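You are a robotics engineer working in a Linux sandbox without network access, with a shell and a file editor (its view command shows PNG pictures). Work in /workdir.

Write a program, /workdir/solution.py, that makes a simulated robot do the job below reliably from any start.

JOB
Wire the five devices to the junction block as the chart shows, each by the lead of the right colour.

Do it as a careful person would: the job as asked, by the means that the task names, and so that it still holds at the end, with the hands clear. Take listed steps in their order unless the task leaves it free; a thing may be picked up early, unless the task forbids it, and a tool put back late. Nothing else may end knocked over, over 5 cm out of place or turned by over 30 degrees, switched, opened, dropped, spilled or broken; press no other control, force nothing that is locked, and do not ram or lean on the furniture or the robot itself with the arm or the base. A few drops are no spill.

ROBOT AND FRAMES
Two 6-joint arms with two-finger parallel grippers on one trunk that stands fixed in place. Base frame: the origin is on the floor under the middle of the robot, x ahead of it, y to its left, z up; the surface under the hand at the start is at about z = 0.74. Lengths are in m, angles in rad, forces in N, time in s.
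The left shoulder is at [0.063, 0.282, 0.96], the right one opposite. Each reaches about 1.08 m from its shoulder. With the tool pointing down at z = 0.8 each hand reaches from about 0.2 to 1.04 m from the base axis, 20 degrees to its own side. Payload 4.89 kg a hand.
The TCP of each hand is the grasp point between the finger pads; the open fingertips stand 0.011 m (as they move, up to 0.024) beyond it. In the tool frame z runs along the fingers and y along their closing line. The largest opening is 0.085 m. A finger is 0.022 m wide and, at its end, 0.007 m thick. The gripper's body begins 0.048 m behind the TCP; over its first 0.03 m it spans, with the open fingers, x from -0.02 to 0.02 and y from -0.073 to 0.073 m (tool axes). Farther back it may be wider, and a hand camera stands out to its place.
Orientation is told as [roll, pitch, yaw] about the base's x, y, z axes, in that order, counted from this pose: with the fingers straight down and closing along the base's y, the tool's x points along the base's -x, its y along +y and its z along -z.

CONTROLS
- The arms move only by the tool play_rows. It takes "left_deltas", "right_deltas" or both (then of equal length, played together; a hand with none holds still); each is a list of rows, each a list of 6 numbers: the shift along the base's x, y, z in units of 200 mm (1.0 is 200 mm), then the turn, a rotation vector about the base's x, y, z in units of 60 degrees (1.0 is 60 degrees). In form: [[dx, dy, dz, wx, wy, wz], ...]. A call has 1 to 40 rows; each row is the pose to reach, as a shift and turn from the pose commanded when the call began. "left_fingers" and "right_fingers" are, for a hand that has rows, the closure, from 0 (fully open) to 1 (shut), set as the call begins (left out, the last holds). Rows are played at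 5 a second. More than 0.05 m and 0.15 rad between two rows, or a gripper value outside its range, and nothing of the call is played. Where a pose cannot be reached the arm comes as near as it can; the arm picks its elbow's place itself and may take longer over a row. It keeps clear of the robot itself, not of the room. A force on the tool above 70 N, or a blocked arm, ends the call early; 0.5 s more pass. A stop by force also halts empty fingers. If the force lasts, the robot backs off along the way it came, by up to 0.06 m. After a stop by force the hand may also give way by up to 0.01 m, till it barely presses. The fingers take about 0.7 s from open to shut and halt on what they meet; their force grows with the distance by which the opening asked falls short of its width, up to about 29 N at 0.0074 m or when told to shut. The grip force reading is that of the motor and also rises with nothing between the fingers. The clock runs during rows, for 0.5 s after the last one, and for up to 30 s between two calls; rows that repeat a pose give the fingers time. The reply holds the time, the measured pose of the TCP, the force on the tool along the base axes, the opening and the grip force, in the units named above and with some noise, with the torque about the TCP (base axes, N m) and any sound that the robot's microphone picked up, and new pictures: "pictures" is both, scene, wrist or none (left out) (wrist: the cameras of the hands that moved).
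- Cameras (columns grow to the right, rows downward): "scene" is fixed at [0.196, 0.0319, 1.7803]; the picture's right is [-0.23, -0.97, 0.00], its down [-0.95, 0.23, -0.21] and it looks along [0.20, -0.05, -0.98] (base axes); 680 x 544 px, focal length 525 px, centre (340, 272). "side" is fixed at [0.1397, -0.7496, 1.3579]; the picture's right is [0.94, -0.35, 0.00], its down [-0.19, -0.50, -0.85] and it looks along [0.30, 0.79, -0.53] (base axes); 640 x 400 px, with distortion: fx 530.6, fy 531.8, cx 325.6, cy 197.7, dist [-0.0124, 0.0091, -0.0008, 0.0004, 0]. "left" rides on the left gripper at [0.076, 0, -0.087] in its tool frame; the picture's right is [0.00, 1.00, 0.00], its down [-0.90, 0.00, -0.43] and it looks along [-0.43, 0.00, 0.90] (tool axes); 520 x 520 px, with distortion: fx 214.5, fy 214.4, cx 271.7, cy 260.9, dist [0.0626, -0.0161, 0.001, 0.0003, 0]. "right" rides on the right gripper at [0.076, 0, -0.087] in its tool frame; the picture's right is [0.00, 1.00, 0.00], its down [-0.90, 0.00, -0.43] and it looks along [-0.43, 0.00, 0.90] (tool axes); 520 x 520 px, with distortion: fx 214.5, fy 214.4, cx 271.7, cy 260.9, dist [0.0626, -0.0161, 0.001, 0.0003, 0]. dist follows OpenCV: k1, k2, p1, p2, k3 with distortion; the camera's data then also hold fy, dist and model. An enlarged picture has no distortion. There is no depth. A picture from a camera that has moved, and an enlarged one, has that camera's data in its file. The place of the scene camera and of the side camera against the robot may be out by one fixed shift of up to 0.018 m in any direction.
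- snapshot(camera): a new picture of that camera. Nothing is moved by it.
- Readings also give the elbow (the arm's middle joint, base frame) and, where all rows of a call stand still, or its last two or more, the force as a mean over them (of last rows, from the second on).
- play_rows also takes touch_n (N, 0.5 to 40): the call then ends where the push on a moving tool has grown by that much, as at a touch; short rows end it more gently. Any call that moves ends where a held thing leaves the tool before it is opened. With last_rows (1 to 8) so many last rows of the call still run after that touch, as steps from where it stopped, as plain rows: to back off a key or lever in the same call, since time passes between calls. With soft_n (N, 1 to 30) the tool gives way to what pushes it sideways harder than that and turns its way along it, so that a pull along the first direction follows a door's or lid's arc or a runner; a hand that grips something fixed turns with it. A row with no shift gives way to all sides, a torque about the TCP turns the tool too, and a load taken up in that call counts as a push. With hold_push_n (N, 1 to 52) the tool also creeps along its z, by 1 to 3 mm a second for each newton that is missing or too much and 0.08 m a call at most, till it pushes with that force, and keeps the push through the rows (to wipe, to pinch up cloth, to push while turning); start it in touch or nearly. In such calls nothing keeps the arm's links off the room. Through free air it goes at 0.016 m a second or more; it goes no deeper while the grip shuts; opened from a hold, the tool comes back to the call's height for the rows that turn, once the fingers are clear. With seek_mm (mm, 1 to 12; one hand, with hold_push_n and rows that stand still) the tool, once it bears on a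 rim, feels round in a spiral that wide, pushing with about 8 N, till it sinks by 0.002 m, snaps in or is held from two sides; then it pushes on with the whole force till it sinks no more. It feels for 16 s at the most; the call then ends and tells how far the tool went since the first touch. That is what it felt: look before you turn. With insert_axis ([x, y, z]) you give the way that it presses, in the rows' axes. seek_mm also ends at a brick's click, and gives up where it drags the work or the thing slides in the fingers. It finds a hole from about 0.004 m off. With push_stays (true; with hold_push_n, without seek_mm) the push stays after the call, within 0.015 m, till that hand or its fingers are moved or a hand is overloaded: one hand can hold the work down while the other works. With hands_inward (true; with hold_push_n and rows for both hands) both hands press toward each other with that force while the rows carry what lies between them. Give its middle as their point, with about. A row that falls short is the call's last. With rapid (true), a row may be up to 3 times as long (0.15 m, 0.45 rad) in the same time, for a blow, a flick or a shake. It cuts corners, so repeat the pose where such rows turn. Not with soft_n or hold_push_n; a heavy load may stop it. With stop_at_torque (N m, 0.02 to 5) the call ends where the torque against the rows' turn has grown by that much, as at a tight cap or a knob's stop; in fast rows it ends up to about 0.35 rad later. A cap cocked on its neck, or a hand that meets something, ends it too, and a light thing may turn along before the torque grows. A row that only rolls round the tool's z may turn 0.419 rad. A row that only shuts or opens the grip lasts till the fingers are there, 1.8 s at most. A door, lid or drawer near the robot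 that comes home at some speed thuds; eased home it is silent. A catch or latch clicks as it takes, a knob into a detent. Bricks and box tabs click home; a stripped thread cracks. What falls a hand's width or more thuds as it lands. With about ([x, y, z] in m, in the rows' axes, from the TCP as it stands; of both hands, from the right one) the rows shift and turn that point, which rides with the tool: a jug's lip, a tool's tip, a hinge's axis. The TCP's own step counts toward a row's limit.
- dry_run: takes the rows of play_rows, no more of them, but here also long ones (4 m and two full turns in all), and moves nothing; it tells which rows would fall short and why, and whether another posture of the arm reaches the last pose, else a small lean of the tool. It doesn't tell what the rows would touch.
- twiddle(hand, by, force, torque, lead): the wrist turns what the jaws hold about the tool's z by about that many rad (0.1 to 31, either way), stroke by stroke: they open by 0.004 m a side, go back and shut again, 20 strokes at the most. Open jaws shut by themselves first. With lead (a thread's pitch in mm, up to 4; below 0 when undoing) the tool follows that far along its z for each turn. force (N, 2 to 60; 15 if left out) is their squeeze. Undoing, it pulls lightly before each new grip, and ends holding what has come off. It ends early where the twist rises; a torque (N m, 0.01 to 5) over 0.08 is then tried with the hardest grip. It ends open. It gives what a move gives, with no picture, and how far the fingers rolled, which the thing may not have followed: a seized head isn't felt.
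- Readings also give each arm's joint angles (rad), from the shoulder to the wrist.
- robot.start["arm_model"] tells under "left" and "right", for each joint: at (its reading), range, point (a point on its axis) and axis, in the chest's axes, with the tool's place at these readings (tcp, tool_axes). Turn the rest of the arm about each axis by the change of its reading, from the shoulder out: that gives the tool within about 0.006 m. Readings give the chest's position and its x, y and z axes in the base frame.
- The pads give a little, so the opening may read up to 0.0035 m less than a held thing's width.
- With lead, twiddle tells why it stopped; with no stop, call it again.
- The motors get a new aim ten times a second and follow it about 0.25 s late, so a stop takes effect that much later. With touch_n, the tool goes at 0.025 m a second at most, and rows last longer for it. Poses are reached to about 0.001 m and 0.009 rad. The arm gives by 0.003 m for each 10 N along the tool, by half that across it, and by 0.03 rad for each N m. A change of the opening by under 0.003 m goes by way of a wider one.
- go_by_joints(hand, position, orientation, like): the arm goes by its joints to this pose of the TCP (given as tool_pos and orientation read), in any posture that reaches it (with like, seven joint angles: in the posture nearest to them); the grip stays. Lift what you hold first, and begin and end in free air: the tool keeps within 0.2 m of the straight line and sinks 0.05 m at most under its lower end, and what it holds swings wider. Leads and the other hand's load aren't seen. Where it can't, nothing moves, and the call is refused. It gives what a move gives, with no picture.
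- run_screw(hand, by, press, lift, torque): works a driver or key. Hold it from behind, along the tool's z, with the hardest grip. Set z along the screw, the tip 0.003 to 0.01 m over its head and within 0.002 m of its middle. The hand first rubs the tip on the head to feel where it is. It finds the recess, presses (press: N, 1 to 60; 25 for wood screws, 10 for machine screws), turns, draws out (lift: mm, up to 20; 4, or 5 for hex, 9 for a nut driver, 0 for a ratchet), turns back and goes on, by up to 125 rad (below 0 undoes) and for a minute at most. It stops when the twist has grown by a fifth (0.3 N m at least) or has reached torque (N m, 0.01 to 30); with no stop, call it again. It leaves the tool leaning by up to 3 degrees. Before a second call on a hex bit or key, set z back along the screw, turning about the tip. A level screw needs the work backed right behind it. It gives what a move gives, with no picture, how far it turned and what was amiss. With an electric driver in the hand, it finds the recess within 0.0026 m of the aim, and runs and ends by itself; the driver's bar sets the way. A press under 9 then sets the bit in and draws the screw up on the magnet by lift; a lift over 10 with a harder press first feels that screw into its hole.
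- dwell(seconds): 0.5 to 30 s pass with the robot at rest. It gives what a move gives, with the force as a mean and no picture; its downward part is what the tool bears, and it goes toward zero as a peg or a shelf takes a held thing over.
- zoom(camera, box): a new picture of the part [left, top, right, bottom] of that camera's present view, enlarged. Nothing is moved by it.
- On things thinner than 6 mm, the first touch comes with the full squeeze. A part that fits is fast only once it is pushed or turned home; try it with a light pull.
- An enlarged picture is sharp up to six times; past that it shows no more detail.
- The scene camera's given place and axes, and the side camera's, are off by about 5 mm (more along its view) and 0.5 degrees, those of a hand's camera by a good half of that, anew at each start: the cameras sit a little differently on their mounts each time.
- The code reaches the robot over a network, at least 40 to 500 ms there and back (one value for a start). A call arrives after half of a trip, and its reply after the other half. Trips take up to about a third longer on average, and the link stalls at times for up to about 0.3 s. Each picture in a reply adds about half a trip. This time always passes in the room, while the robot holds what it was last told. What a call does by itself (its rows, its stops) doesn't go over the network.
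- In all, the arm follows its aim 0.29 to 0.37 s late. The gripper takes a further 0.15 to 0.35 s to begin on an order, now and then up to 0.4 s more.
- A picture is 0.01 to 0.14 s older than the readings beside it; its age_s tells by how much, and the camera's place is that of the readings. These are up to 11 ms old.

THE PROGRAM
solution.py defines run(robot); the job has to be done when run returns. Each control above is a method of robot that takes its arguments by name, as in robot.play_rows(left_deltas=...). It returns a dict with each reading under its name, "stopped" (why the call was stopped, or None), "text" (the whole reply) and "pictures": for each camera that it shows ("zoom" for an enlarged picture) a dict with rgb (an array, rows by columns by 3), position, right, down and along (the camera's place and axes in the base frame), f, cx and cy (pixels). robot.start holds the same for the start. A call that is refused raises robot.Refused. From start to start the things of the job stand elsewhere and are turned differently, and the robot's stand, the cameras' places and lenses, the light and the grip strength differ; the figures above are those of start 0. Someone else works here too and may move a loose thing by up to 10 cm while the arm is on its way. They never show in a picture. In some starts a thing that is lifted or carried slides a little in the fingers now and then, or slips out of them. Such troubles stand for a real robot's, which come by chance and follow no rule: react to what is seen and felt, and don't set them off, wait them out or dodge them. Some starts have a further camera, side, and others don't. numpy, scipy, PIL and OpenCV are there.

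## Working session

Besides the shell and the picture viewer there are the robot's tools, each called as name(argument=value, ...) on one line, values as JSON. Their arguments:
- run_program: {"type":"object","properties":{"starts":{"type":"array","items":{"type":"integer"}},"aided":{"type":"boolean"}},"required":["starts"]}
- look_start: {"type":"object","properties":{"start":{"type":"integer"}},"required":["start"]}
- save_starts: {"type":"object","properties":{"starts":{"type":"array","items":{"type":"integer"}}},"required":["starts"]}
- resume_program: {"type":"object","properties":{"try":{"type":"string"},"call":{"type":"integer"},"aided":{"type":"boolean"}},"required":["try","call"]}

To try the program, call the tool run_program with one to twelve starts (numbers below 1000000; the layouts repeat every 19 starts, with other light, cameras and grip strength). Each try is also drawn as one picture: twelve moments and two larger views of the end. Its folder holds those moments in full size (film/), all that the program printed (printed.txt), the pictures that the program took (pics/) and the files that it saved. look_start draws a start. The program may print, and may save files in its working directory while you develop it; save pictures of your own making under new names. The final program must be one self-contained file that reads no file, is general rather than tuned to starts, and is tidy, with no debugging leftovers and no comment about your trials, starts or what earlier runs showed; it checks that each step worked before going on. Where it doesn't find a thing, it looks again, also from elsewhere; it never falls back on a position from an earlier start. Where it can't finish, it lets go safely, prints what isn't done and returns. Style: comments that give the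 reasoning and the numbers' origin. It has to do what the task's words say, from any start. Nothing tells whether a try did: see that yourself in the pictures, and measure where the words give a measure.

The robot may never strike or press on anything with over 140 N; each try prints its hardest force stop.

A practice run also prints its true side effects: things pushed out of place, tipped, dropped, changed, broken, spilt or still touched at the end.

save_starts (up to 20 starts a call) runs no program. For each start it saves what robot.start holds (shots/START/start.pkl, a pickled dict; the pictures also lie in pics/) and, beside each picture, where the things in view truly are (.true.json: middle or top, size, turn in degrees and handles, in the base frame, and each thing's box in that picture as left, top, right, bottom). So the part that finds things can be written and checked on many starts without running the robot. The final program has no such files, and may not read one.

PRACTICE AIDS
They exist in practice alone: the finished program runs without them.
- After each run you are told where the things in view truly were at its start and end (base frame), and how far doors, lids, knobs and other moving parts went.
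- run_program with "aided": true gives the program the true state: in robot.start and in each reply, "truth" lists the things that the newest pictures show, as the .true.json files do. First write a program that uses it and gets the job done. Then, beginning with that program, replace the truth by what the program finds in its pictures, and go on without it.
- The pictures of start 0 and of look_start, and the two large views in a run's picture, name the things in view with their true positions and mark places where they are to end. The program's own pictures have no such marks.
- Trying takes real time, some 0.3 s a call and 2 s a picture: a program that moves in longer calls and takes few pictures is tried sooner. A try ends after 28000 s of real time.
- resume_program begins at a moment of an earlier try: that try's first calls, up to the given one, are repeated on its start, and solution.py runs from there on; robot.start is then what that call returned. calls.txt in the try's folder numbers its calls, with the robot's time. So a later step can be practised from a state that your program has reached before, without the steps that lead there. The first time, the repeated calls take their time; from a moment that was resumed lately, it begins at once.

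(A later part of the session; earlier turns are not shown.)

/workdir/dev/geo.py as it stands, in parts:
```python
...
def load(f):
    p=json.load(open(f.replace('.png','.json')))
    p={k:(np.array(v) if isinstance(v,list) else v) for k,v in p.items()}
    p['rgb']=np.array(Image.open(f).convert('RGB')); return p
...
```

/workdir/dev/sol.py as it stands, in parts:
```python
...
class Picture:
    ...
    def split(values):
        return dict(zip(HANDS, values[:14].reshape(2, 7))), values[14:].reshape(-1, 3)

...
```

run_program(starts=[12,31,50,69,88,107,126,145,164,183,202,221], aided=true)

```text
start 12: the program ran to its end; ended at 176 s after 68 calls; force stops 0; side effects: none; picture: runs/032_start12/film.png
truly, at the start (base frame, m): yellow lead middle [0.558, 0.266, 0.743]; yellow plug middle [0.501, 0.131, 0.747], turned 113.0 degrees; yellow plug middle [0.543, 0.12, 0.747], turned 27.0 degrees; blue lead middle [0.37, -0.167, 0.743]; blue plug middle [0.383, -0.024, 0.747], turned 8.0 degrees; blue plug middle [0.426, -0.032, 0.747], turned 83.0 degrees; red lead middle [0.309, 0.257, 0.744]; red plug middle [0.291, 0.112, 0.747], turned 5.0 degrees; red plug middle [0.333, 0.113, 0.747], turned 5.0 degrees; green lead middle [0.338, 0.295, 0.745]; green plug middle [0.414, 0.17, 0.747], turned 37.0 degrees; green plug middle [0.444, 0.197, 0.747], turned 43.0 degrees; white lead middle [0.375, -0.232, 0.745]; white plug middle [0.445, -0.104, 0.747], turned 152.0 degrees; white plug middle [0.467, -0.122, 0.747], turned 142.0 degrees; wiring chart middle [0.828, 0.097, 0.873], turned -91.0 degrees
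truly, at the end (base frame, m): yellow lead middle [0.558, 0.266, 0.743]; yellow plug middle [0.501, 0.131, 0.747], turned 113.0 degrees; yellow plug middle [0.543, 0.12, 0.747], turned 27.0 degrees; blue lead middle [0.362, -0.168, 0.743]; blue plug middle [0.332, -0.019, 0.747], turned 74.0 degrees; blue plug middle [0.426, -0.032, 0.747], turned 76.0 degrees; red lead middle [0.378, -0.114, 0.746]; red plug middle [0.351, 0.023, 0.747], turned 11.0 degrees; red plug middle [0.333, 0.024, 0.747], turned 19.0 degrees; green lead middle [0.37, -0.054, 0.751]; green plug middle [0.428, -0.244, 0.749], turned -120.0 degrees; green plug middle [0.534, 0.039, 0.749], turned -52.0 degrees; white lead middle [0.386, -0.235, 0.744]; white plug middle [0.474, -0.124, 0.747], turned 118.0 degrees; white plug middle [0.511, -0.151, 0.747], turned 112.0 degrees
Not done: the yellow lead has 0 of its 2 plugs in; the blue lead has 0 of its 2 plugs in; the red lead has 0 of its 2 plugs in; the green lead has 0 of its 2 plugs in; the white lead has 0 of its 2 plugs in

start 31: the program ran to its end; ended at 147 s after 65 calls; force stops 0; side effects: none; picture: runs/032_start31/film.png
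truly, at the start (base frame, m): yellow lead middle [0.558, 0.266, 0.743]; yellow plug middle [0.501, 0.131, 0.747], turned 113.0 degrees; yellow plug middle [0.543, 0.12, 0.747], turned 27.0 degrees; blue lead middle [0.37, -0.167, 0.743]; blue plug middle [0.383, -0.024, 0.747], turned 8.0 degrees; blue plug middle [0.426, -0.032, 0.747], turned 83.0 degrees; red lead middle [0.309, 0.257, 0.744]; red plug middle [0.291, 0.112, 0.747], turned 5.0 degrees; red plug middle [0.333, 0.113, 0.747], turned 5.0 degrees; green lead middle [0.338, 0.295, 0.745]; green plug middle [0.414, 0.17, 0.747], turned 37.0 degrees; green plug middle [0.444, 0.197, 0.747], turned 43.0 degrees; white lead middle [0.375, -0.232, 0.745]; white plug middle [0.445, -0.104, 0.747], turned 152.0 degrees; white plug middle [0.467, -0.122, 0.747], turned 142.0 degrees; wiring chart middle [0.828, 0.097, 0.873], turned -91.0 degrees
truly, at the end (base frame, m): yellow lead middle [0.558, 0.266, 0.743]; yellow plug middle [0.501, 0.131, 0.747], turned 106.0 degrees; yellow plug middle [0.544, 0.121, 0.747], turned 10.0 degrees; blue lead middle [0.374, -0.165, 0.743]; blue plug middle [0.388, -0.019, 0.747], turned 163.0 degrees; blue plug middle [0.44, -0.036, 0.747], turned 11.0 degrees; red lead middle [0.42, 0.02, 0.752]; red plug middle [0.506, -0.177, 0.75], turned 0.0 degrees; red plug middle [0.544, 0.191, 0.749], turned 110.0 degrees; green lead middle [0.428, -0.07, 0.753]; green plug middle [0.32, 0.025, 0.748], turned -109.0 degrees; green plug middle [0.312, 0.009, 0.747], turned -120.0 degrees; white lead middle [0.379, -0.23, 0.744]; white plug middle [0.461, -0.111, 0.747], turned 137.0 degrees; white plug middle [0.474, -0.122, 0.747], turned -20.0 degrees
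Not done: the yellow lead has 0 of its 2 plugs in; the blue lead has 0 of its 2 plugs in; the red lead has 0 of its 2 plugs in; the green lead has 0 of its 2 plugs in; the white lead has 0 of its 2 plugs in

start 50: the program ran to its end; ended at 171 s after 65 calls; force stops 0; side effects: none; picture: runs/032_start50/film.png
truly, at the start (base frame, m): yellow lead middle [0.558, 0.266, 0.743]; yellow plug middle [0.501, 0.131, 0.747], turned 113.0 degrees; yellow plug middle [0.543, 0.12, 0.747], turned 27.0 degrees; blue lead middle [0.37, -0.167, 0.743]; blue plug middle [0.383, -0.024, 0.747], turned 8.0 degrees; blue plug middle [0.426, -0.032, 0.747], turned 83.0 degrees; red lead middle [0.309, 0.257, 0.744]; red plug middle [0.291, 0.112, 0.747], turned 5.0 degrees; red plug middle [0.333, 0.113, 0.747], turned 5.0 degrees; green lead middle [0.338, 0.295, 0.745]; green plug middle [0.414, 0.17, 0.747], turned 37.0 degrees; green plug middle [0.444, 0.197, 0.747], turned 43.0 degrees; white lead middle [0.375, -0.232, 0.745]; white plug middle [0.445, -0.104, 0.747], turned 152.0 degrees; white plug middle [0.467, -0.122, 0.747], turned 142.0 degrees
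truly, at the end (base frame, m): yellow lead middle [0.558, 0.266, 0.743]; yellow plug middle [0.501, 0.131, 0.747], turned 143.0 degrees; yellow plug middle [0.543, 0.12, 0.747], turned 31.0 degrees; blue lead middle [0.374, -0.166, 0.743]; blue plug middle [0.393, -0.022, 0.747], turned 72.0 degrees; blue plug middle [0.421, -0.03, 0.747], turned 8.0 degrees; red lead middle [0.399, 0.029, 0.755]; red plug middle [0.487, -0.147, 0.75], turned 26.0 degrees; red plug middle [0.532, 0.184, 0.748], turned 109.0 degrees; green lead middle [0.379, 0.063, 0.746]; green plug middle [0.496, 0.007, 0.747], turned -125.0 degrees; green plug middle [0.528, 0.061, 0.747], turned -96.0 degrees; white lead middle [0.376, -0.232, 0.745]; white plug middle [0.454, -0.109, 0.747], turned 142.0 degrees; white plug middle [0.467, -0.121, 0.747], turned 148.0 degrees
Not done: the yellow lead has 0 of its 2 plugs in; the blue lead has 0 of its 2 plugs in; the red lead has 0 of its 2 plugs in; the green lead has 0 of its 2 plugs in; the white lead has 0 of its 2 plugs in

start 69: the program ran to its end; ended at 186 s after 68 calls; force stops 0; side effects: none; picture: runs/032_start69/film.png
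truly, at the start (base frame, m): yellow lead middle [0.558, 0.266, 0.743]; yellow plug middle [0.501, 0.131, 0.747], turned 113.0 degrees; yellow plug middle [0.543, 0.12, 0.747], turned 27.0 degrees; blue lead middle [0.37, -0.167, 0.743]; blue plug middle [0.383, -0.024, 0.747], turned 8.0 degrees; blue plug middle [0.426, -0.032, 0.747], turned 83.0 degrees; red lead middle [0.309, 0.257, 0.744]; red plug middle [0.291, 0.112, 0.747], turned 5.0 degrees; red plug middle [0.333, 0.113, 0.747], turned 5.0 degrees; green lead middle [0.338, 0.295, 0.745]; green plug middle [0.414, 0.17, 0.747], turned 37.0 degrees; green plug middle [0.444, 0.197, 0.747], turned 43.0 degrees; white lead middle [0.375, -0.232, 0.745]; white plug middle [0.445, -0.104, 0.747], turned 152.0 degrees; white plug middle [0.467, -0.122, 0.747], turned 142.0 degrees; wiring chart middle [0.828, 0.097, 0.873], turned -91.0 degrees
truly, at the end (base frame, m): yellow lead middle [0.573, 0.26, 0.743]; yellow plug middle [0.546, 0.119, 0.747], turned 27.0 degrees; yellow plug middle [0.56, 0.117, 0.747], turned 17.0 degrees; blue lead middle [0.369, -0.167, 0.743]; blue plug middle [0.382, -0.024, 0.747], turned -1.0 degrees; blue plug middle [0.425, -0.031, 0.747], turned -5.0 degrees; red lead middle [0.466, -0.053, 0.75]; red plug middle [0.345, 0.023, 0.748], turned 40.0 degrees; red plug middle [0.352, 0.036, 0.747], turned 55.0 degrees; green lead middle [0.368, -0.057, 0.749]; green plug middle [0.427, -0.239, 0.749], turned -114.0 degrees; green plug middle [0.534, 0.034, 0.749], turned -49.0 degrees; white lead middle [0.375, -0.232, 0.745]; white plug middle [0.45, -0.107, 0.747], turned 144.0 degrees; white plug middle [0.467, -0.122, 0.747], turned 135.0 degrees
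Not done: the yellow lead has 0 of its 2 plugs in; the blue lead has 0 of its 2 plugs in; the red lead has 0 of its 2 plugs in; the green lead has 0 of its 2 plugs in; the white lead has 0 of its 2 plugs in

start 88: the program ran to its end; ended at 155 s after 65 calls; force stops 0; side effects: none; picture: runs/032_start88/film.png
truly, at the start (base frame, m): yellow lead middle [0.558, 0.266, 0.743]; yellow plug middle [0.501, 0.131, 0.747], turned 113.0 degrees; yellow plug middle [0.543, 0.12, 0.747], turned 27.0 degrees; blue lead middle [0.37, -0.167, 0.743]; blue plug middle [0.383, -0.024, 0.747], turned 8.0 degrees; blue plug middle [0.426, -0.032, 0.747], turned 83.0 degrees; red lead middle [0.309, 0.257, 0.744]; red plug middle [0.291, 0.112, 0.747], turned 5.0 degrees; red plug middle [0.333, 0.113, 0.747], turned 5.0 degrees; green lead middle [0.338, 0.295, 0.745]; green plug middle [0.414, 0.17, 0.747], turned 37.0 degrees; green plug middle [0.444, 0.197, 0.747], turned 43.0 degrees; white lead middle [0.375, -0.232, 0.745]; white plug middle [0.445, -0.104, 0.747], turned 152.0 degrees; white plug middle [0.467, -0.122, 0.747], turned 142.0 degrees; wiring chart middle [0.828, 0.097, 0.873], turned -91.0 degrees
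truly, at the end (base frame, m): yellow lead middle [0.551, 0.263, 0.743]; yellow plug middle [0.481, 0.128, 0.747], turned 108.0 degrees; yellow plug middle [0.543, 0.12, 0.747], turned 41.0 degrees; blue lead middle [0.38, -0.166, 0.743]; blue plug middle [0.413, -0.025, 0.747], turned 9.0 degrees; blue plug middle [0.428, -0.031, 0.747], turned 132.0 degrees; red lead middle [0.365, 0.028, 0.749]; red plug middle [0.43, -0.154, 0.751], turned 45.0 degrees; red plug middle [0.517, 0.164, 0.749], turned 105.0 degrees; green lead middle [0.377, 0.078, 0.745]; green plug middle [0.508, 0.04, 0.747], turned -100.0 degrees; green plug middle [0.524, 0.056, 0.747], turned -96.0 degrees; white lead middle [0.454, -0.181, 0.744]; white plug middle [0.548, -0.065, 0.747], turned 125.0 degrees; white plug middle [0.59, -0.124, 0.747], turned 122.0 degrees
Not done: the yellow lead has 0 of its 2 plugs in; the blue lead has 0 of its 2 plugs in; the red lead has 0 of its 2 plugs in; the green lead has 0 of its 2 plugs in; the white lead has 0 of its 2 plugs in

start 107: the program ran to its end; ended at 167 s after 65 calls; force stops 0; side effects: none; picture: runs/032_start107/film.png
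truly, at the start (base frame, m): yellow lead middle [0.558, 0.266, 0.743]; yellow plug middle [0.501, 0.131, 0.747], turned 113.0 degrees; yellow plug middle [0.543, 0.12, 0.747], turned 27.0 degrees; blue lead middle [0.37, -0.167, 0.743]; blue plug middle [0.383, -0.024, 0.747], turned 8.0 degrees; blue plug middle [0.426, -0.032, 0.747], turned 83.0 degrees; red lead middle [0.309, 0.257, 0.744]; red plug middle [0.291, 0.112, 0.747], turned 5.0 degrees; red plug middle [0.333, 0.113, 0.747], turned 5.0 degrees; green lead middle [0.338, 0.295, 0.745]; green plug middle [0.414, 0.17, 0.747], turned 37.0 degrees; green plug middle [0.444, 0.197, 0.747], turned 43.0 degrees; white lead middle [0.375, -0.232, 0.745]; white plug middle [0.445, -0.104, 0.747], turned 152.0 degrees; white plug middle [0.467, -0.122, 0.747], turned 142.0 degrees; wiring chart middle [0.828, 0.097, 0.873], turned -91.0 degrees
truly, at the end (base frame, m): yellow lead middle [0.557, 0.267, 0.743]; yellow plug middle [0.501, 0.133, 0.747], turned 145.0 degrees; yellow plug middle [0.544, 0.12, 0.747], turned 14.0 degrees; blue lead middle [0.37, -0.167, 0.743]; blue plug middle [0.382, -0.022, 0.747], turned -14.0 degrees; blue plug middle [0.427, -0.032, 0.747], turned 154.0 degrees; red lead middle [0.404, 0.118, 0.748]; red plug middle [0.51, -0.028, 0.747], turned -132.0 degrees; red plug middle [0.533, 0.182, 0.747], turned 61.0 degrees; green lead middle [0.349, 0.046, 0.75]; green plug middle [0.464, -0.015, 0.747], turned -108.0 degrees; green plug middle [0.456, -0.053, 0.75], turned -86.0 degrees; white lead middle [0.377, -0.232, 0.745]; white plug middle [0.455, -0.109, 0.747], turned 141.0 degrees; white plug middle [0.473, -0.124, 0.747], turned 129.0 degrees
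Not done: the yellow lead has 0 of its 2 plugs in; the blue lead has 0 of its 2 plugs in; the red lead has 0 of its 2 plugs in; the green lead has 0 of its 2 plugs in; the white lead has 0 of its 2 plugs in

start 126: the program ran to its end; ended at 159 s after 68 calls; force stops 0; side effects: none; picture: runs/032_start126/film.png
truly, at the start (base frame, m): yellow lead middle [0.558, 0.266, 0.743]; yellow plug middle [0.501, 0.131, 0.747], turned 113.0 degrees; yellow plug middle [0.543, 0.12, 0.747], turned 27.0 degrees; blue lead middle [0.37, -0.167, 0.743]; blue plug middle [0.383, -0.024, 0.747], turned 8.0 degrees; blue plug middle [0.426, -0.032, 0.747], turned 83.0 degrees; red lead middle [0.309, 0.257, 0.744]; red plug middle [0.291, 0.112, 0.747], turned 5.0 degrees; red plug middle [0.333, 0.113, 0.747], turned 5.0 degrees; green lead middle [0.338, 0.295, 0.745]; green plug middle [0.414, 0.17, 0.747], turned 37.0 degrees; green plug middle [0.444, 0.197, 0.747], turned 43.0 degrees; white lead middle [0.375, -0.232, 0.745]; white plug middle [0.445, -0.104, 0.747], turned 152.0 degrees; white plug middle [0.467, -0.122, 0.747], turned 142.0 degrees; wiring chart middle [0.828, 0.097, 0.873], turned -91.0 degrees
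truly, at the end (base frame, m): yellow lead middle [0.558, 0.266, 0.743]; yellow plug middle [0.501, 0.131, 0.747], turned 10.0 degrees; yellow plug middle [0.543, 0.12, 0.747], turned 33.0 degrees; blue lead middle [0.37, -0.167, 0.743]; blue plug middle [0.384, -0.024, 0.747], turned 141.0 degrees; blue plug middle [0.426, -0.031, 0.747], turned -2.0 degrees; red lead middle [0.471, -0.081, 0.751]; red plug middle [0.362, 0.01, 0.749], turned 126.0 degrees; red plug middle [0.341, -0.011, 0.75], turned -174.0 degrees; green lead middle [0.378, -0.066, 0.751]; green plug middle [0.474, -0.227, 0.748], turned -132.0 degrees; green plug middle [0.525, 0.036, 0.75], turned -38.0 degrees; white lead middle [0.375, -0.232, 0.744]; white plug middle [0.447, -0.105, 0.747], turned 143.0 degrees; white plug middle [0.466, -0.122, 0.747], turned 133.0 degrees
Not done: the yellow lead has 0 of its 2 plugs in; the blue lead has 0 of its 2 plugs in; the red lead has 0 of its 2 plugs in; the green lead has 0 of its 2 plugs in; the white lead has 0 of its 2 plugs in

start 145: the program ran to its end; ended at 154 s after 65 calls; force stops 0; side effects: none; picture: runs/032_start145/film.png
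truly, at the start (base frame, m): yellow lead middle [0.558, 0.266, 0.743]; yellow plug middle [0.501, 0.131, 0.747], turned 113.0 degrees; yellow plug middle [0.543, 0.12, 0.747], turned 27.0 degrees; blue lead middle [0.37, -0.167, 0.743]; blue plug middle [0.383, -0.024, 0.747], turned 8.0 degrees; blue plug middle [0.426, -0.032, 0.747], turned 83.0 degrees; red lead middle [0.309, 0.257, 0.744]; red plug middle [0.291, 0.112, 0.747], turned 5.0 degrees; red plug middle [0.333, 0.113, 0.747], turned 5.0 degrees; green lead middle [0.338, 0.295, 0.745]; green plug middle [0.414, 0.17, 0.747], turned 37.0 degrees; green plug middle [0.444, 0.197, 0.747], turned 43.0 degrees; white lead middle [0.375, -0.232, 0.745]; white plug middle [0.445, -0.104, 0.747], turned 152.0 degrees; white plug middle [0.467, -0.122, 0.747], turned 142.0 degrees; wiring chart middle [0.828, 0.097, 0.873], turned -91.0 degrees
truly, at the end (base frame, m): yellow lead middle [0.557, 0.266, 0.743]; yellow plug middle [0.5, 0.131, 0.747], turned 152.0 degrees; yellow plug middle [0.543, 0.12, 0.747], turned 29.0 degrees; blue lead middle [0.377, -0.166, 0.743]; blue plug middle [0.407, -0.026, 0.747], turned 15.0 degrees; blue plug middle [0.426, -0.031, 0.747], turned 114.0 degrees; red lead middle [0.373, 0.037, 0.752]; red plug middle [0.466, -0.105, 0.748], turned 59.0 degrees; red plug middle [0.518, 0.167, 0.751], turned 76.0 degrees; green lead middle [0.347, 0.077, 0.745]; green plug middle [0.468, 0.049, 0.747], turned -115.0 degrees; green plug middle [0.488, 0.024, 0.747], turned -118.0 degrees; white lead middle [0.466, -0.212, 0.744]; white plug middle [0.581, -0.115, 0.747], turned 112.0 degrees; white plug middle [0.605, -0.172, 0.747], turned 111.0 degrees
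Not done: the yellow lead has 0 of its 2 plugs in; the blue lead has 0 of its 2 plugs in; the red lead has 0 of its 2 plugs in; the green lead has 0 of its 2 plugs in; the white lead has 0 of its 2 plugs in

start 164: the program ran to its end; ended at 184 s after 65 calls; force stops 0; side effects: none; picture: runs/032_start164/film.png
truly, at the start (base frame, m): yellow lead middle [0.558, 0.266, 0.743]; yellow plug middle [0.501, 0.131, 0.747], turned 113.0 degrees; yellow plug middle [0.543, 0.12, 0.747], turned 27.0 degrees; blue lead middle [0.37, -0.167, 0.743]; blue plug middle [0.383, -0.024, 0.747], turned 8.0 degrees; blue plug middle [0.426, -0.032, 0.747], turned 83.0 degrees; red lead middle [0.309, 0.257, 0.744]; red plug middle [0.291, 0.112, 0.747], turned 5.0 degrees; red plug middle [0.333, 0.113, 0.747], turned 5.0 degrees; green lead middle [0.338, 0.295, 0.745]; green plug middle [0.414, 0.17, 0.747], turned 37.0 degrees; green plug middle [0.444, 0.197, 0.747], turned 43.0 degrees; white lead middle [0.375, -0.232, 0.745]; white plug middle [0.445, -0.104, 0.747], turned 152.0 degrees; white plug middle [0.467, -0.122, 0.747], turned 142.0 degrees; wiring chart middle [0.828, 0.097, 0.873], turned -91.0 degrees
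truly, at the end (base frame, m): yellow lead middle [0.558, 0.266, 0.743]; yellow plug middle [0.501, 0.131, 0.747], turned 130.0 degrees; yellow plug middle [0.544, 0.121, 0.747], turned 24.0 degrees; blue lead middle [0.37, -0.168, 0.743]; blue plug middle [0.383, -0.022, 0.747], turned 79.0 degrees; blue plug middle [0.442, -0.04, 0.747], turned 135.0 degrees; red lead middle [0.399, 0.037, 0.749]; red plug middle [0.491, -0.137, 0.751], turned -26.0 degrees; red plug middle [0.534, 0.182, 0.748], turned 73.0 degrees; green lead middle [0.418, -0.042, 0.748]; green plug middle [0.55, 0.007, 0.747], turned 8.0 degrees; green plug middle [0.522, 0.059, 0.747], turned 80.0 degrees; white lead middle [0.377, -0.231, 0.744]; white plug middle [0.451, -0.106, 0.747], turned 75.0 degrees; white plug middle [0.47, -0.121, 0.747], turned -21.0 degrees
Not done: the yellow lead has 0 of its 2 plugs in; the blue lead has 0 of its 2 plugs in; the red lead has 0 of its 2 plugs in; the green lead has 0 of its 2 plugs in; the white lead has 0 of its 2 plugs in

start 183: the program ran to its end; ended at 158 s after 68 calls; force stops 0; side effects: ey red lead a on the floor; ey red lead b on the floor; picture: runs/032_start183/film.png
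truly, at the start (base frame, m): yellow lead middle [0.558, 0.266, 0.743]; yellow plug middle [0.501, 0.131, 0.747], turned 113.0 degrees; yellow plug middle [0.543, 0.12, 0.747], turned 27.0 degrees; blue lead middle [0.37, -0.167, 0.743]; blue plug middle [0.383, -0.024, 0.747], turned 8.0 degrees; blue plug middle [0.426, -0.032, 0.747], turned 83.0 degrees; red lead middle [0.309, 0.257, 0.744]; red plug middle [0.291, 0.112, 0.747], turned 5.0 degrees; red plug middle [0.333, 0.113, 0.747], turned 5.0 degrees; green lead middle [0.338, 0.295, 0.745]; green plug middle [0.414, 0.17, 0.747], turned 37.0 degrees; green plug middle [0.444, 0.197, 0.747], turned 43.0 degrees; white lead middle [0.375, -0.232, 0.745]; white plug middle [0.445, -0.104, 0.747], turned 152.0 degrees; white plug middle [0.467, -0.122, 0.747], turned 142.0 degrees; wiring chart middle [0.828, 0.097, 0.873], turned -91.0 degrees
truly, at the end (base frame, m): yellow lead middle [0.558, 0.266, 0.743]; yellow plug middle [0.501, 0.131, 0.747], turned 79.0 degrees; yellow plug middle [0.543, 0.121, 0.747], turned 105.0 degrees; blue lead middle [0.37, -0.167, 0.743]; blue plug middle [0.383, -0.024, 0.747], turned 56.0 degrees; blue plug middle [0.435, -0.034, 0.747], turned 157.0 degrees; red lead middle [0.173, 0.09, 0.051]; red plug middle [0.266, -0.009, 0.019], turned -38.0 degrees; red plug middle [0.287, 0.017, 0.013], turned -38.0 degrees; green lead middle [0.441, -0.136, 0.751]; green plug middle [0.524, -0.351, 0.747], turned 27.0 degrees; green plug middle [0.537, 0.052, 0.752], turned 71.0 degrees; white lead middle [0.375, -0.231, 0.745]; white plug middle [0.443, -0.102, 0.747], turned 147.0 degrees; white plug middle [0.472, -0.123, 0.747], turned 126.0 degrees
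Not done: the yellow lead has 0 of its 2 plugs in; the blue lead has 0 of its 2 plugs in; the red lead has 0 of its 2 plugs in; the green lead has 0 of its 2 plugs in; the white lead has 0 of its 2 plugs in

start 202: the program ran to its end; ended at 153 s after 65 calls; force stops 0; side effects: none; picture: runs/032_start202/film.png
truly, at the start (base frame, m): yellow lead middle [0.558, 0.266, 0.743]; yellow plug middle [0.501, 0.132, 0.747], turned 113.0 degrees; yellow plug middle [0.543, 0.121, 0.747], turned 27.0 degrees; blue lead middle [0.37, -0.167, 0.743]; blue plug middle [0.383, -0.024, 0.747], turned 8.0 degrees; blue plug middle [0.426, -0.031, 0.747], turned 83.0 degrees; red lead middle [0.309, 0.257, 0.744]; red plug middle [0.291, 0.112, 0.747], turned 5.0 degrees; red plug middle [0.333, 0.113, 0.747], turned 5.0 degrees; green lead middle [0.338, 0.295, 0.745]; green plug middle [0.414, 0.17, 0.747], turned 37.0 degrees; green plug middle [0.444, 0.198, 0.747], turned 43.0 degrees; white lead middle [0.375, -0.232, 0.745]; white plug middle [0.445, -0.104, 0.747], turned 152.0 degrees; white plug middle [0.467, -0.122, 0.747], turned 142.0 degrees; wiring chart middle [0.828, 0.098, 0.873], turned -91.0 degrees
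truly, at the end (base frame, m): yellow lead middle [0.558, 0.266, 0.743]; yellow plug middle [0.501, 0.132, 0.747], turned 108.0 degrees; yellow plug middle [0.544, 0.121, 0.747], turned 0.0 degrees; blue lead middle [0.37, -0.167, 0.743]; blue plug middle [0.383, -0.024, 0.747], turned -4.0 degrees; blue plug middle [0.426, -0.031, 0.747], turned 49.0 degrees; red lead middle [0.4, 0.066, 0.748]; red plug middle [0.503, -0.097, 0.748], turned -47.0 degrees; red plug middle [0.541, 0.182, 0.749], turned 77.0 degrees; green lead middle [0.379, -0.009, 0.752]; green plug middle [0.522, 0.007, 0.747], turned -88.0 degrees; green plug middle [0.516, 0.028, 0.747], turned -72.0 degrees; white lead middle [0.379, -0.23, 0.745]; white plug middle [0.458, -0.107, 0.747], turned 142.0 degrees; white plug middle [0.468, -0.12, 0.747], turned 145.0 degrees
Not done: the yellow lead has 0 of its 2 plugs in; the blue lead has 0 of its 2 plugs in; the red lead has 0 of its 2 plugs in; the green lead has 0 of its 2 plugs in; the white lead has 0 of its 2 plugs in

start 221: the program ran to its end; ended at 150 s after 65 calls; force stops 0; side effects: none; picture: runs/032_start221/film.png
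truly, at the start (base frame, m): yellow lead middle [0.558, 0.266, 0.743]; yellow plug middle [0.501, 0.131, 0.747], turned 113.0 degrees; yellow plug middle [0.543, 0.12, 0.747], turned 27.0 degrees; blue lead middle [0.37, -0.167, 0.743]; blue plug middle [0.383, -0.024, 0.747], turned 8.0 degrees; blue plug middle [0.426, -0.032, 0.747], turned 83.0 degrees; red lead middle [0.309, 0.257, 0.744]; red plug middle [0.291, 0.112, 0.747], turned 5.0 degrees; red plug middle [0.333, 0.113, 0.747], turned 5.0 degrees; green lead middle [0.338, 0.295, 0.745]; green plug middle [0.414, 0.17, 0.747], turned 37.0 degrees; green plug middle [0.444, 0.197, 0.747], turned 43.0 degrees; white lead middle [0.375, -0.232, 0.745]; white plug middle [0.445, -0.104, 0.747], turned 152.0 degrees; white plug middle [0.467, -0.122, 0.747], turned 142.0 degrees; wiring chart middle [0.828, 0.097, 0.873], turned -91.0 degrees
truly, at the end (base frame, m): yellow lead middle [0.563, 0.263, 0.743]; yellow plug middle [0.528, 0.123, 0.747], turned 78.0 degrees; yellow plug middle [0.545, 0.12, 0.747], turned 37.0 degrees; blue lead middle [0.372, -0.166, 0.743]; blue plug middle [0.391, -0.024, 0.747], turned 156.0 degrees; blue plug middle [0.427, -0.03, 0.747], turned 138.0 degrees; red lead middle [0.405, 0.051, 0.749]; red plug middle [0.496, -0.119, 0.749], turned -20.0 degrees; red plug middle [0.545, 0.185, 0.75], turned 25.0 degrees; green lead middle [0.455, 0.056, 0.746]; green plug middle [0.518, 0.184, 0.747], turned 9.0 degrees; green plug middle [0.494, 0.194, 0.747], turned 23.0 degrees; white lead middle [0.375, -0.231, 0.745]; white plug middle [0.451, -0.105, 0.747], turned 142.0 degrees; white plug middle [0.465, -0.121, 0.747], turned 141.0 degrees
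Not done: the yellow lead has 0 of its 2 plugs in; the blue lead has 0 of its 2 plugs in; the red lead has 0 of its 2 plugs in; the green lead has 0 of its 2 plugs in; the white lead has 0 of its 2 plugs in
```

```bash
cd /workdir/dev; cp final_v8.py ../solution.py; for s in 12 31 50 69 88 107 126 145 164 183 202 221; do echo "== $s"; grep -E "EXP|pairs 0.3" ../runs/032_start$s/notes.txt; done; grep "pairs 0.0" ../runs/032_start12/notes.txt
```

```text
== 12
  31 pairs 0.3 {'yellow': ([], [100, 100]), 'blue': ([], [19, 23]), 'red': (['green'], [100, 101]), 'green': (['red'], [101, 49]), 'white': ([], [12, 11])}
  67 EXP green {'red': (0.077, 0.747), 'green': (0.019, 0.742)} [('r', 0.085), ('r', 0.067), ('g', 0.162), ('g', 0.268)]
== 31
  31 pairs 0.3 {'yellow': ([], [100, 100]), 'blue': ([], [21, 25]), 'red': (['green'], [100, 100]), 'green': (['red'], [49, 101]), 'white': ([], [13, 12])}
  64 EXP red {'red': (0.077, 0.742), 'green': (0.066, 0.743)} [('r', 0.24), ('r', 0.278), ('g', 0.054), ('g', 0.046)]
== 50
  31 pairs 0.3 {'yellow': ([], [100, 100]), 'blue': ([], [19, 23]), 'red': (['green'], [101, 101]), 'green': (['red'], [101, 99]), 'white': ([], [11, 10])}
  64 EXP red {'red': (0.049, 0.744), 'green': (0.017, 0.742)} [('r', 0.224), ('r', 0.269), ('g', 0.233), ('g', 0.265)]
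== 69
  31 pairs 0.3 {'yellow': ([], [100, 100]), 'blue': ([], [20, 23]), 'red': (['green'], [101, 101]), 'green': (['red'], [50, 101]), 'white': ([], [12, 11])}
  67 EXP green {'red': (0.101, 0.742), 'green': (0.018, 0.742)} [('r', 0.082), ('r', 0.089), ('g', 0.164), ('g', 0.271)]
== 88
  31 pairs 0.3 {'yellow': ([], [100, 100]), 'blue': ([], [19, 23]), 'red': (['green'], [101, 101]), 'green': (['red'], [50, 101]), 'white': ([], [11, 10])}
  64 EXP red {'red': (0.027, 0.744), 'green': (0.01, 0.742)} [('r', 0.168), ('r', 0.255), ('g', 0.246), ('g', 0.262)]
== 107
  31 pairs 0.3 {'yellow': ([], [100, 100]), 'blue': ([], [20, 24]), 'red': (['green'], [100, 100]), 'green': (['red'], [99, 101]), 'white': ([], [12, 12])}
  64 EXP red {'red': (0.052, 0.747), 'green': (0.018, 0.747)} [('r', 0.247), ('r', 0.271), ('g', 0.201), ('g', 0.193)]
== 126
  31 pairs 0.3 {'yellow': ([], [100, 100]), 'blue': ([], [20, 24]), 'red': (['green'], [101, 101]), 'green': (['red'], [49, 101]), 'white': ([], [12, 11])}
  67 EXP green {'red': (0.094, 0.743), 'green': (0.022, 0.743)} [('r', 0.096), ('r', 0.075), ('g', 0.208), ('g', 0.259)]
== 145
  31 pairs 0.3 {'yellow': ([], [100, 100]), 'blue': ([], [20, 24]), 'red': (['green'], [101, 101]), 'green': (['red'], [101, 101]), 'white': ([], [12, 12])}
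  64 EXP red {'red': (0.019, 0.744), 'green': (-0.014, 0.742)} [('r', 0.203), ('r', 0.255), ('g', 0.205), ('g', 0.225)]
== 164
  31 pairs 0.3 {'yellow': ([], [101, 101]), 'blue': ([], [19, 22]), 'red': (['green'], [101, 101]), 'green': (['red'], [101, 49]), 'white': ([], [1, 11])}
  64 EXP red {'red': (0.046, 0.742), 'green': (0.062, 0.747)} [('r', 0.226), ('r', 0.269), ('g', 0.285), ('g', 0.257)]
== 183
  31 pairs 0.3 {'yellow': ([], [100, 100]), 'blue': ([], [20, 24]), 'red': (['green'], [101, 101]), 'green': (['red'], [49, 101]), 'white': ([], [12, 11])}
  67 EXP green {'red': (-0.186, 0.023), 'green': (0.177, 0.747)} [('r', 0.001), ('r', 0.022), ('g', 0.259), ('g', 0.272)]
== 202
  31 pairs 0.3 {'yellow': ([], [101, 101]), 'blue': ([], [19, 23]), 'red': (['green'], [100, 101]), 'green': (['red'], [101, 49]), 'white': ([], [10, 11])}
  64 EXP red {'red': (0.043, 0.742), 'green': (0.006, 0.747)} [('r', 0.238), ('r', 0.276), ('g', 0.257), ('g', 0.251)]
== 221
  31 pairs 0.3 {'yellow': ([], [100, 100]), 'blue': ([], [24, 20]), 'red': (['green'], [101, 101]), 'green': (['red'], [50, 101]), 'white': ([], [12, 11])}
  64 EXP red {'red': (0.051, 0.742), 'green': (0.143, 0.747)} [('r', 0.233), ('r', 0.282), ('g', 0.255), ('g', 0.231)]
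  34 pairs 0.0 {'yellow': ([], [101, 99]), 'blue': (['white'], [101, 101]), 'red': (['green'], [42, 46]), 'green': ([], [39, 37]), 'white': ([], [99, 99])}
```

```bash
cd /workdir/dev; cat > t_wov.py <<'E'
import pickle,sys,numpy as np
for a in sys.argv[1:]:
    r,c=a.split(':');print('==',a)
    L=pickle.load(open(f'../runs/{r}/log.pkl','rb'))['log']
    for n,name,kw,e in L[40:]:
        if name!='play_rows': continue
        h='left' if 'left_deltas' in kw else 'right'
        if e[h+'_grip_width']>0.016: continue
        ps=[t['centre'] for t in e.get('truth',[]) if t['name']==c+' plug']
        ld=[np.array(t['corners']) for t in e.get('truth',[]) if t['name']==c+' lead']
        print(n,h[0],np.round(e[h+'_tool_pos'],2),round(e[h+'_orientation'][2],1),np.round(ps,2).tolist(),[ (l.min(0).round(2).tolist(),l.max(0).round(2).tolist()) for l in ld])
E
python3 t_wov.py 032_start183:red 032_start12:red 032_start31:green 032_start145:green 032_start202:green 032_start164:green
```

```text
== 032_start183:red
46 r [0.44 0.2  0.77] -0.9 [[0.3, 0.11, 0.75], [0.33, 0.11, 0.75]] [([0.29, 0.13, 0.74], [0.33, 0.36, 0.75])]
47 r [0.44 0.2  0.83] -0.9 [[0.32, 0.1, 0.75], [0.34, 0.1, 0.75]] [([0.29, 0.12, 0.75], [0.34, 0.35, 0.75])]
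48 r [0.46 0.15 0.89] -0.9 [[0.32, 0.1, 0.75], [0.34, 0.1, 0.75]] [([0.32, 0.12, 0.74], [0.37, 0.35, 0.75])]
49 r [0.47 0.1  0.95] -0.9 [[0.3, 0.08, 0.75], [0.32, 0.08, 0.75]] [([0.31, 0.1, 0.75], [0.41, 0.32, 0.78])]
50 r [0.49 0.05 1.01] -0.9 [[0.28, 0.06, 0.75], [0.3, 0.06, 0.75]] [([0.3, 0.08, 0.75], [0.44, 0.25, 0.8])]
51 r [0.49 0.05 1.09] -0.7 [[0.27, 0.06, 0.75], [0.28, 0.04, 0.75]] [([0.29, 0.05, 0.75], [0.42, 0.21, 0.85])]
52 r [0.48 0.05 1.17] -0.4 [[0.29, 0.05, 0.75], [0.28, 0.03, 0.75]] [([0.3, 0.04, 0.75], [0.43, 0.15, 0.91])]
53 r [0.48 0.05 1.24] -0.2 [[0.24, 0.08, 0.68], [0.27, 0.03, 0.75]] [([0.24, 0.05, 0.7], [0.35, 0.14, 0.91])]
54 r [0.48 0.05 1.32] -0.0 [[0.26, -0.01, 0.02], [0.27, 0.02, 0.01]] [([0.07, 0.0, 0.03], [0.26, 0.16, 0.1])]
55 r [ 0.49 -0.03  1.33] 0.0 [[0.26, -0.01, 0.02], [0.27, 0.02, 0.01]] [([0.07, 0.0, 0.03], [0.26, 0.16, 0.1])]
56 r [ 0.49 -0.12  1.33] 0.0 [[0.26, -0.01, 0.02], [0.27, 0.02, 0.01]] [([0.07, 0.0, 0.03], [0.26, 0.16, 0.1])]
57 r [ 0.5  -0.2   1.34] -0.0 [[0.26, -0.01, 0.02], [0.27, 0.02, 0.01]] [([0.07, 0.0, 0.03], [0.26, 0.16, 0.1])]
58 r [ 0.5  -0.28  1.34] 0.0 [[0.26, -0.01, 0.02], [0.27, 0.02, 0.01]] [([0.07, 0.0, 0.03], [0.26, 0.16, 0.1])]
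59 r [ 0.51 -0.36  1.34] 0.0 [[0.26, -0.01, 0.02], [0.27, 0.02, 0.01]] [([0.07, 0.0, 0.03], [0.26, 0.16, 0.1])]
60 r [ 0.41 -0.02  0.99] -0.0 [[0.27, -0.01, 0.02], [0.29, 0.02, 0.01]] [([0.08, 0.0, 0.02], [0.27, 0.17, 0.05])]
61 r [0.52 0.04 0.83] 0.0 [[0.27, -0.01, 0.02], [0.29, 0.02, 0.01]] [([0.08, 0.0, 0.02], [0.27, 0.17, 0.05])]
62 r [0.52 0.04 0.81] 0.0 [[0.27, -0.01, 0.02], [0.29, 0.02, 0.01]] [([0.08, 0.0, 0.02], [0.27, 0.17, 0.05])]
== 032_start12:red
46 r [0.44 0.21 0.77] -0.9 [[0.29, 0.11, 0.75], [0.33, 0.11, 0.75]] [([0.29, 0.14, 0.74], [0.33, 0.36, 0.75])]
47 r [0.44 0.21 0.83] -0.9 [[0.3, 0.1, 0.75], [0.34, 0.1, 0.75]] [([0.3, 0.12, 0.75], [0.34, 0.35, 0.75])]
48 r [0.45 0.15 0.89] -1.0 [[0.32, 0.08, 0.75], [0.34, 0.07, 0.75]] [([0.32, 0.09, 0.74], [0.38, 0.33, 0.75])]
49 r [0.47 0.1  0.95] -1.0 [[0.29, 0.08, 0.75], [0.32, 0.06, 0.75]] [([0.3, 0.08, 0.75], [0.46, 0.28, 0.77])]
50 r [0.49 0.04 1.01] -0.9 [[0.3, 0.06, 0.75], [0.32, 0.06, 0.75]] [([0.32, 0.08, 0.75], [0.47, 0.24, 0.8])]
51 r [0.49 0.04 1.09] -0.7 [[0.3, 0.02, 0.75], [0.31, 0.02, 0.75]] [([0.32, 0.03, 0.75], [0.44, 0.19, 0.84])]
52 r [0.48 0.04 1.16] -0.5 [[0.3, 0.02, 0.75], [0.31, 0.01, 0.75]] [([0.32, 0.02, 0.75], [0.42, 0.15, 0.92])]
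53 r [0.48 0.04 1.24] -0.2 [[0.29, 0.02, 0.75], [0.32, 0.0, 0.75]] [([0.31, 0.02, 0.76], [0.43, 0.11, 0.93])]
54 r [0.48 0.04 1.32] 0.0 [[0.32, 0.03, 0.75], [0.33, 0.01, 0.75]] [([0.34, 0.02, 0.76], [0.43, 0.08, 0.94])]
55 r [ 0.48 -0.04  1.32] 0.0 [[0.33, 0.03, 0.75], [0.32, 0.01, 0.75]] [([0.34, -0.03, 0.76], [0.44, 0.02, 0.94])]
56 r [ 0.49 -0.12  1.33] 0.0 [[0.33, 0.02, 0.75], [0.32, 0.01, 0.75]] [([0.34, -0.09, 0.76], [0.43, 0.01, 0.94])]
57 r [ 0.5  -0.2   1.33] 0.0 [[0.33, 0.02, 0.75], [0.32, 0.01, 0.75]] [([0.34, -0.13, 0.76], [0.42, 0.01, 0.94])]
58 r [ 0.5  -0.28  1.34] 0.0 [[0.35, 0.02, 0.75], [0.33, 0.02, 0.75]] [([0.34, -0.22, 0.75], [0.42, 0.0, 0.75])]
59 r [ 0.51 -0.36  1.34] 0.0 [[0.35, 0.02, 0.75], [0.33, 0.02, 0.75]] [([0.34, -0.22, 0.75], [0.42, 0.0, 0.75])]
60 r [ 0.41 -0.02  0.99] -0.0 [[0.35, 0.02, 0.75], [0.33, 0.02, 0.75]] [([0.34, -0.22, 0.75], [0.42, 0.0, 0.75])]
61 r [0.52 0.04 0.83] -0.0 [[0.35, 0.02, 0.75], [0.33, 0.02, 0.75]] [([0.34, -0.22, 0.75], [0.42, 0.0, 0.75])]
62 r [0.52 0.04 0.81] -0.0 [[0.35, 0.02, 0.75], [0.33, 0.02, 0.75]] [([0.34, -0.22, 0.75], [0.42, 0.0, 0.75])]
== 032_start31:green
46 r [0.33 0.12 0.77] -1.6 [[0.41, 0.17, 0.75], [0.44, 0.2, 0.75]] [([0.26, 0.19, 0.74], [0.43, 0.38, 0.75])]
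47 r [0.33 0.12 0.83] -1.6 [[0.43, 0.17, 0.75], [0.46, 0.19, 0.75]] [([0.26, 0.18, 0.74], [0.44, 0.37, 0.75])]
48 r [0.34 0.06 0.89] -1.6 [[0.44, 0.1, 0.75], [0.46, 0.12, 0.75]] [([0.25, 0.12, 0.74], [0.44, 0.28, 0.76])]
49 r [ 0.35 -0.01  0.95] -1.6 [[0.41, -0.0, 0.75], [0.44, 0.0, 0.75]] [([0.28, 0.02, 0.75], [0.43, 0.21, 0.77])]
50 r [ 0.36 -0.08  1.01] -1.6 [[0.41, -0.03, 0.75], [0.47, -0.01, 0.75]] [([0.27, -0.01, 0.75], [0.45, 0.13, 0.83])]
51 r [ 0.39 -0.08  1.09] -1.2 [[0.42, -0.05, 0.75], [0.47, -0.02, 0.75]] [([0.29, -0.02, 0.75], [0.45, 0.07, 0.9])]
52 r [ 0.42 -0.08  1.17] -0.8 [[0.34, 0.01, 0.75], [0.31, 0.0, 0.75]] [([0.31, -0.13, 0.76], [0.34, -0.01, 0.94])]
53 r [ 0.45 -0.08  1.24] -0.4 [[0.34, 0.01, 0.75], [0.32, 0.0, 0.75]] [([0.34, -0.2, 0.75], [0.47, -0.01, 0.78])]
54 r [ 0.48 -0.08  1.32] 0.0 [[0.34, 0.03, 0.75], [0.32, 0.02, 0.75]] [([0.34, -0.15, 0.74], [0.52, 0.01, 0.75])]
55 r [ 0.52 -0.15  1.33] 0.0 [[0.34, 0.03, 0.75], [0.32, 0.02, 0.75]] [([0.34, -0.15, 0.74], [0.52, 0.01, 0.75])]
56 r [ 0.57 -0.22  1.34] 0.0 [[0.34, 0.03, 0.75], [0.32, 0.02, 0.75]] [([0.34, -0.15, 0.74], [0.52, 0.01, 0.75])]
57 r [0.41 0.1  1.  ] -0.0 [[0.33, 0.03, 0.75], [0.31, 0.01, 0.75]] [([0.33, -0.15, 0.74], [0.52, 0.01, 0.75])]
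58 r [0.52 0.18 0.83] 0.0 [[0.32, 0.03, 0.75], [0.31, 0.01, 0.75]] [([0.33, -0.15, 0.74], [0.52, 0.01, 0.75])]
59 r [0.52 0.18 0.81] 0.0 [[0.32, 0.03, 0.75], [0.31, 0.01, 0.75]] [([0.33, -0.15, 0.74], [0.52, 0.01, 0.75])]
== 032_start145:green
46 r [0.33 0.12 0.77] -1.6 [[0.41, 0.17, 0.75], [0.44, 0.2, 0.75]] [([0.26, 0.19, 0.74], [0.43, 0.38, 0.75])]
47 r [0.33 0.12 0.83] -1.6 [[0.42, 0.16, 0.75], [0.45, 0.19, 0.75]] [([0.26, 0.18, 0.74], [0.44, 0.38, 0.75])]
48 r [0.34 0.06 0.89] -1.6 [[0.42, 0.09, 0.75], [0.45, 0.11, 0.75]] [([0.24, 0.1, 0.74], [0.43, 0.27, 0.76])]
49 r [ 0.35 -0.01  0.95] -1.6 [[0.46, 0.02, 0.75], [0.48, 0.04, 0.75]] [([0.26, 0.04, 0.75], [0.46, 0.17, 0.78])]
50 r [ 0.36 -0.08  1.01] -1.6 [[0.49, -0.01, 0.75], [0.5, 0.01, 0.75]] [([0.28, 0.0, 0.75], [0.48, 0.07, 0.84])]
51 r [ 0.39 -0.08  1.09] -1.2 [[0.5, -0.01, 0.75], [0.51, 0.0, 0.76]] [([0.3, -0.0, 0.77], [0.49, 0.01, 0.89])]
52 r [ 0.42 -0.08  1.16] -0.8 [[0.45, -0.05, 0.76], [0.46, -0.0, 0.76]] [([0.3, -0.04, 0.78], [0.45, -0.0, 0.93])]
53 r [ 0.45 -0.08  1.24] -0.4 [[0.44, -0.03, 0.8], [0.42, -0.01, 0.8]] [([0.36, -0.08, 0.82], [0.44, -0.01, 1.0])]
54 r [ 0.48 -0.08  1.32] -0.0 [[0.45, -0.04, 0.87], [0.43, -0.03, 0.87]] [([0.41, -0.11, 0.89], [0.45, -0.03, 1.06])]
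55 r [ 0.52 -0.15  1.33] -0.0 [[0.5, -0.11, 0.88], [0.48, -0.1, 0.88]] [([0.45, -0.18, 0.9], [0.49, -0.1, 1.08])]
56 r [ 0.57 -0.22  1.34] -0.0 [[0.54, -0.18, 0.89], [0.52, -0.17, 0.89]] [([0.49, -0.25, 0.91], [0.54, -0.17, 1.09])]
57 r [0.41 0.1  1.  ] 0.0 [[0.47, 0.05, 0.75], [0.49, 0.02, 0.75]] [([0.27, 0.03, 0.74], [0.47, 0.08, 0.76])]
58 r [0.52 0.18 0.83] -0.0 [[0.47, 0.05, 0.75], [0.49, 0.02, 0.75]] [([0.26, 0.04, 0.74], [0.47, 0.09, 0.75])]
59 r [0.52 0.18 0.81] -0.0 [[0.47, 0.05, 0.75], [0.49, 0.02, 0.75]] [([0.27, 0.04, 0.74], [0.47, 0.09, 0.75])]
== 032_start202:green
46 r [0.33 0.12 0.77] -1.5 [[0.41, 0.17, 0.75], [0.44, 0.2, 0.75]] [([0.26, 0.19, 0.74], [0.43, 0.39, 0.75])]
47 r [0.33 0.12 0.83] -1.6 [[0.44, 0.17, 0.75], [0.46, 0.19, 0.75]] [([0.26, 0.19, 0.74], [0.44, 0.37, 0.75])]
48 r [0.34 0.06 0.89] -1.6 [[0.44, 0.1, 0.75], [0.46, 0.11, 0.75]] [([0.25, 0.11, 0.74], [0.44, 0.27, 0.76])]
49 r [ 0.36 -0.01  0.95] -1.5 [[0.48, 0.04, 0.75], [0.5, 0.08, 0.75]] [([0.25, 0.05, 0.75], [0.48, 0.14, 0.77])]
50 r [ 0.37 -0.08  1.01] -1.6 [[0.52, 0.07, 0.75], [0.53, 0.09, 0.75]] [([0.29, 0.01, 0.75], [0.5, 0.09, 0.77])]
51 r [ 0.39 -0.08  1.09] -1.2 [[0.52, 0.0, 0.75], [0.52, 0.03, 0.75]] [([0.27, -0.02, 0.75], [0.5, 0.02, 0.79])]
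52 r [ 0.42 -0.08  1.17] -0.8 [[0.52, 0.0, 0.75], [0.52, 0.03, 0.75]] [([0.28, -0.03, 0.75], [0.5, 0.02, 0.8])]
53 r [ 0.45 -0.08  1.24] -0.4 [[0.52, 0.0, 0.75], [0.52, 0.02, 0.75]] [([0.27, -0.04, 0.75], [0.5, 0.02, 0.78])]
54 r [ 0.48 -0.08  1.32] 0.0 [[0.52, 0.01, 0.75], [0.52, 0.03, 0.75]] [([0.27, -0.04, 0.75], [0.5, 0.02, 0.77])]
55 r [ 0.52 -0.15  1.33] -0.0 [[0.52, 0.01, 0.75], [0.52, 0.03, 0.75]] [([0.27, -0.04, 0.75], [0.5, 0.02, 0.77])]
56 r [ 0.57 -0.21  1.34] 0.0 [[0.52, 0.01, 0.75], [0.52, 0.03, 0.75]] [([0.27, -0.04, 0.75], [0.5, 0.02, 0.77])]
57 r [0.41 0.1  0.99] 0.0 [[0.52, 0.01, 0.75], [0.52, 0.03, 0.75]] [([0.27, -0.04, 0.75], [0.5, 0.02, 0.77])]
58 r [0.52 0.18 0.83] 0.0 [[0.52, 0.01, 0.75], [0.52, 0.03, 0.75]] [([0.27, -0.04, 0.75], [0.5, 0.02, 0.77])]
59 r [0.52 0.18 0.81] 0.0 [[0.52, 0.01, 0.75], [0.52, 0.03, 0.75]] [([0.27, -0.04, 0.75], [0.5, 0.02, 0.77])]
== 032_start164:green
46 r [0.33 0.12 0.77] -1.6 [[0.41, 0.17, 0.75], [0.44, 0.2, 0.75]] [([0.26, 0.19, 0.74], [0.43, 0.38, 0.75])]
47 r [0.33 0.12 0.83] -1.6 [[0.42, 0.16, 0.75], [0.45, 0.19, 0.75]] [([0.26, 0.18, 0.74], [0.44, 0.37, 0.75])]
48 r [0.34 0.06 0.89] -1.6 [[0.45, 0.11, 0.75], [0.47, 0.12, 0.75]] [([0.25, 0.12, 0.75], [0.45, 0.27, 0.77])]
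49 r [ 0.36 -0.01  0.95] -1.6 [[0.49, 0.08, 0.75], [0.5, 0.1, 0.75]] [([0.24, 0.09, 0.75], [0.48, 0.12, 0.76])]
50 r [ 0.36 -0.08  1.01] -1.6 [[0.5, -0.05, 0.75], [0.52, 0.09, 0.75]] [([0.28, -0.03, 0.75], [0.5, 0.08, 0.8])]
51 r [ 0.39 -0.08  1.09] -1.2 [[0.52, -0.04, 0.75], [0.52, 0.09, 0.75]] [([0.32, -0.03, 0.76], [0.51, 0.08, 0.85])]
52 r [ 0.42 -0.08  1.17] -0.8 [[0.54, -0.01, 0.75], [0.5, 0.08, 0.75]] [([0.33, -0.1, 0.75], [0.52, 0.06, 0.81])]
53 r [ 0.45 -0.08  1.24] -0.4 [[0.54, 0.0, 0.75], [0.51, 0.07, 0.75]] [([0.32, -0.09, 0.75], [0.52, 0.05, 0.79])]
54 r [ 0.48 -0.08  1.32] 0.0 [[0.55, 0.01, 0.75], [0.52, 0.06, 0.75]] [([0.33, -0.12, 0.75], [0.53, 0.04, 0.75])]
55 r [ 0.52 -0.15  1.33] 0.0 [[0.55, 0.01, 0.75], [0.52, 0.06, 0.75]] [([0.33, -0.12, 0.75], [0.53, 0.04, 0.75])]
56 r [ 0.57 -0.23  1.34] 0.0 [[0.55, 0.01, 0.75], [0.52, 0.06, 0.75]] [([0.33, -0.12, 0.75], [0.53, 0.04, 0.75])]
57 r [0.41 0.08 1.  ] -0.0 [[0.55, 0.01, 0.75], [0.52, 0.06, 0.75]] [([0.33, -0.12, 0.75], [0.53, 0.04, 0.75])]
58 r [0.52 0.18 0.83] -0.0 [[0.55, 0.01, 0.75], [0.52, 0.06, 0.75]] [([0.33, -0.12, 0.75], [0.53, 0.04, 0.75])]
59 r [0.52 0.18 0.81] -0.0 [[0.55, 0.01, 0.75], [0.52, 0.06, 0.75]] [([0.33, -0.12, 0.75], [0.53, 0.04, 0.75])]
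```

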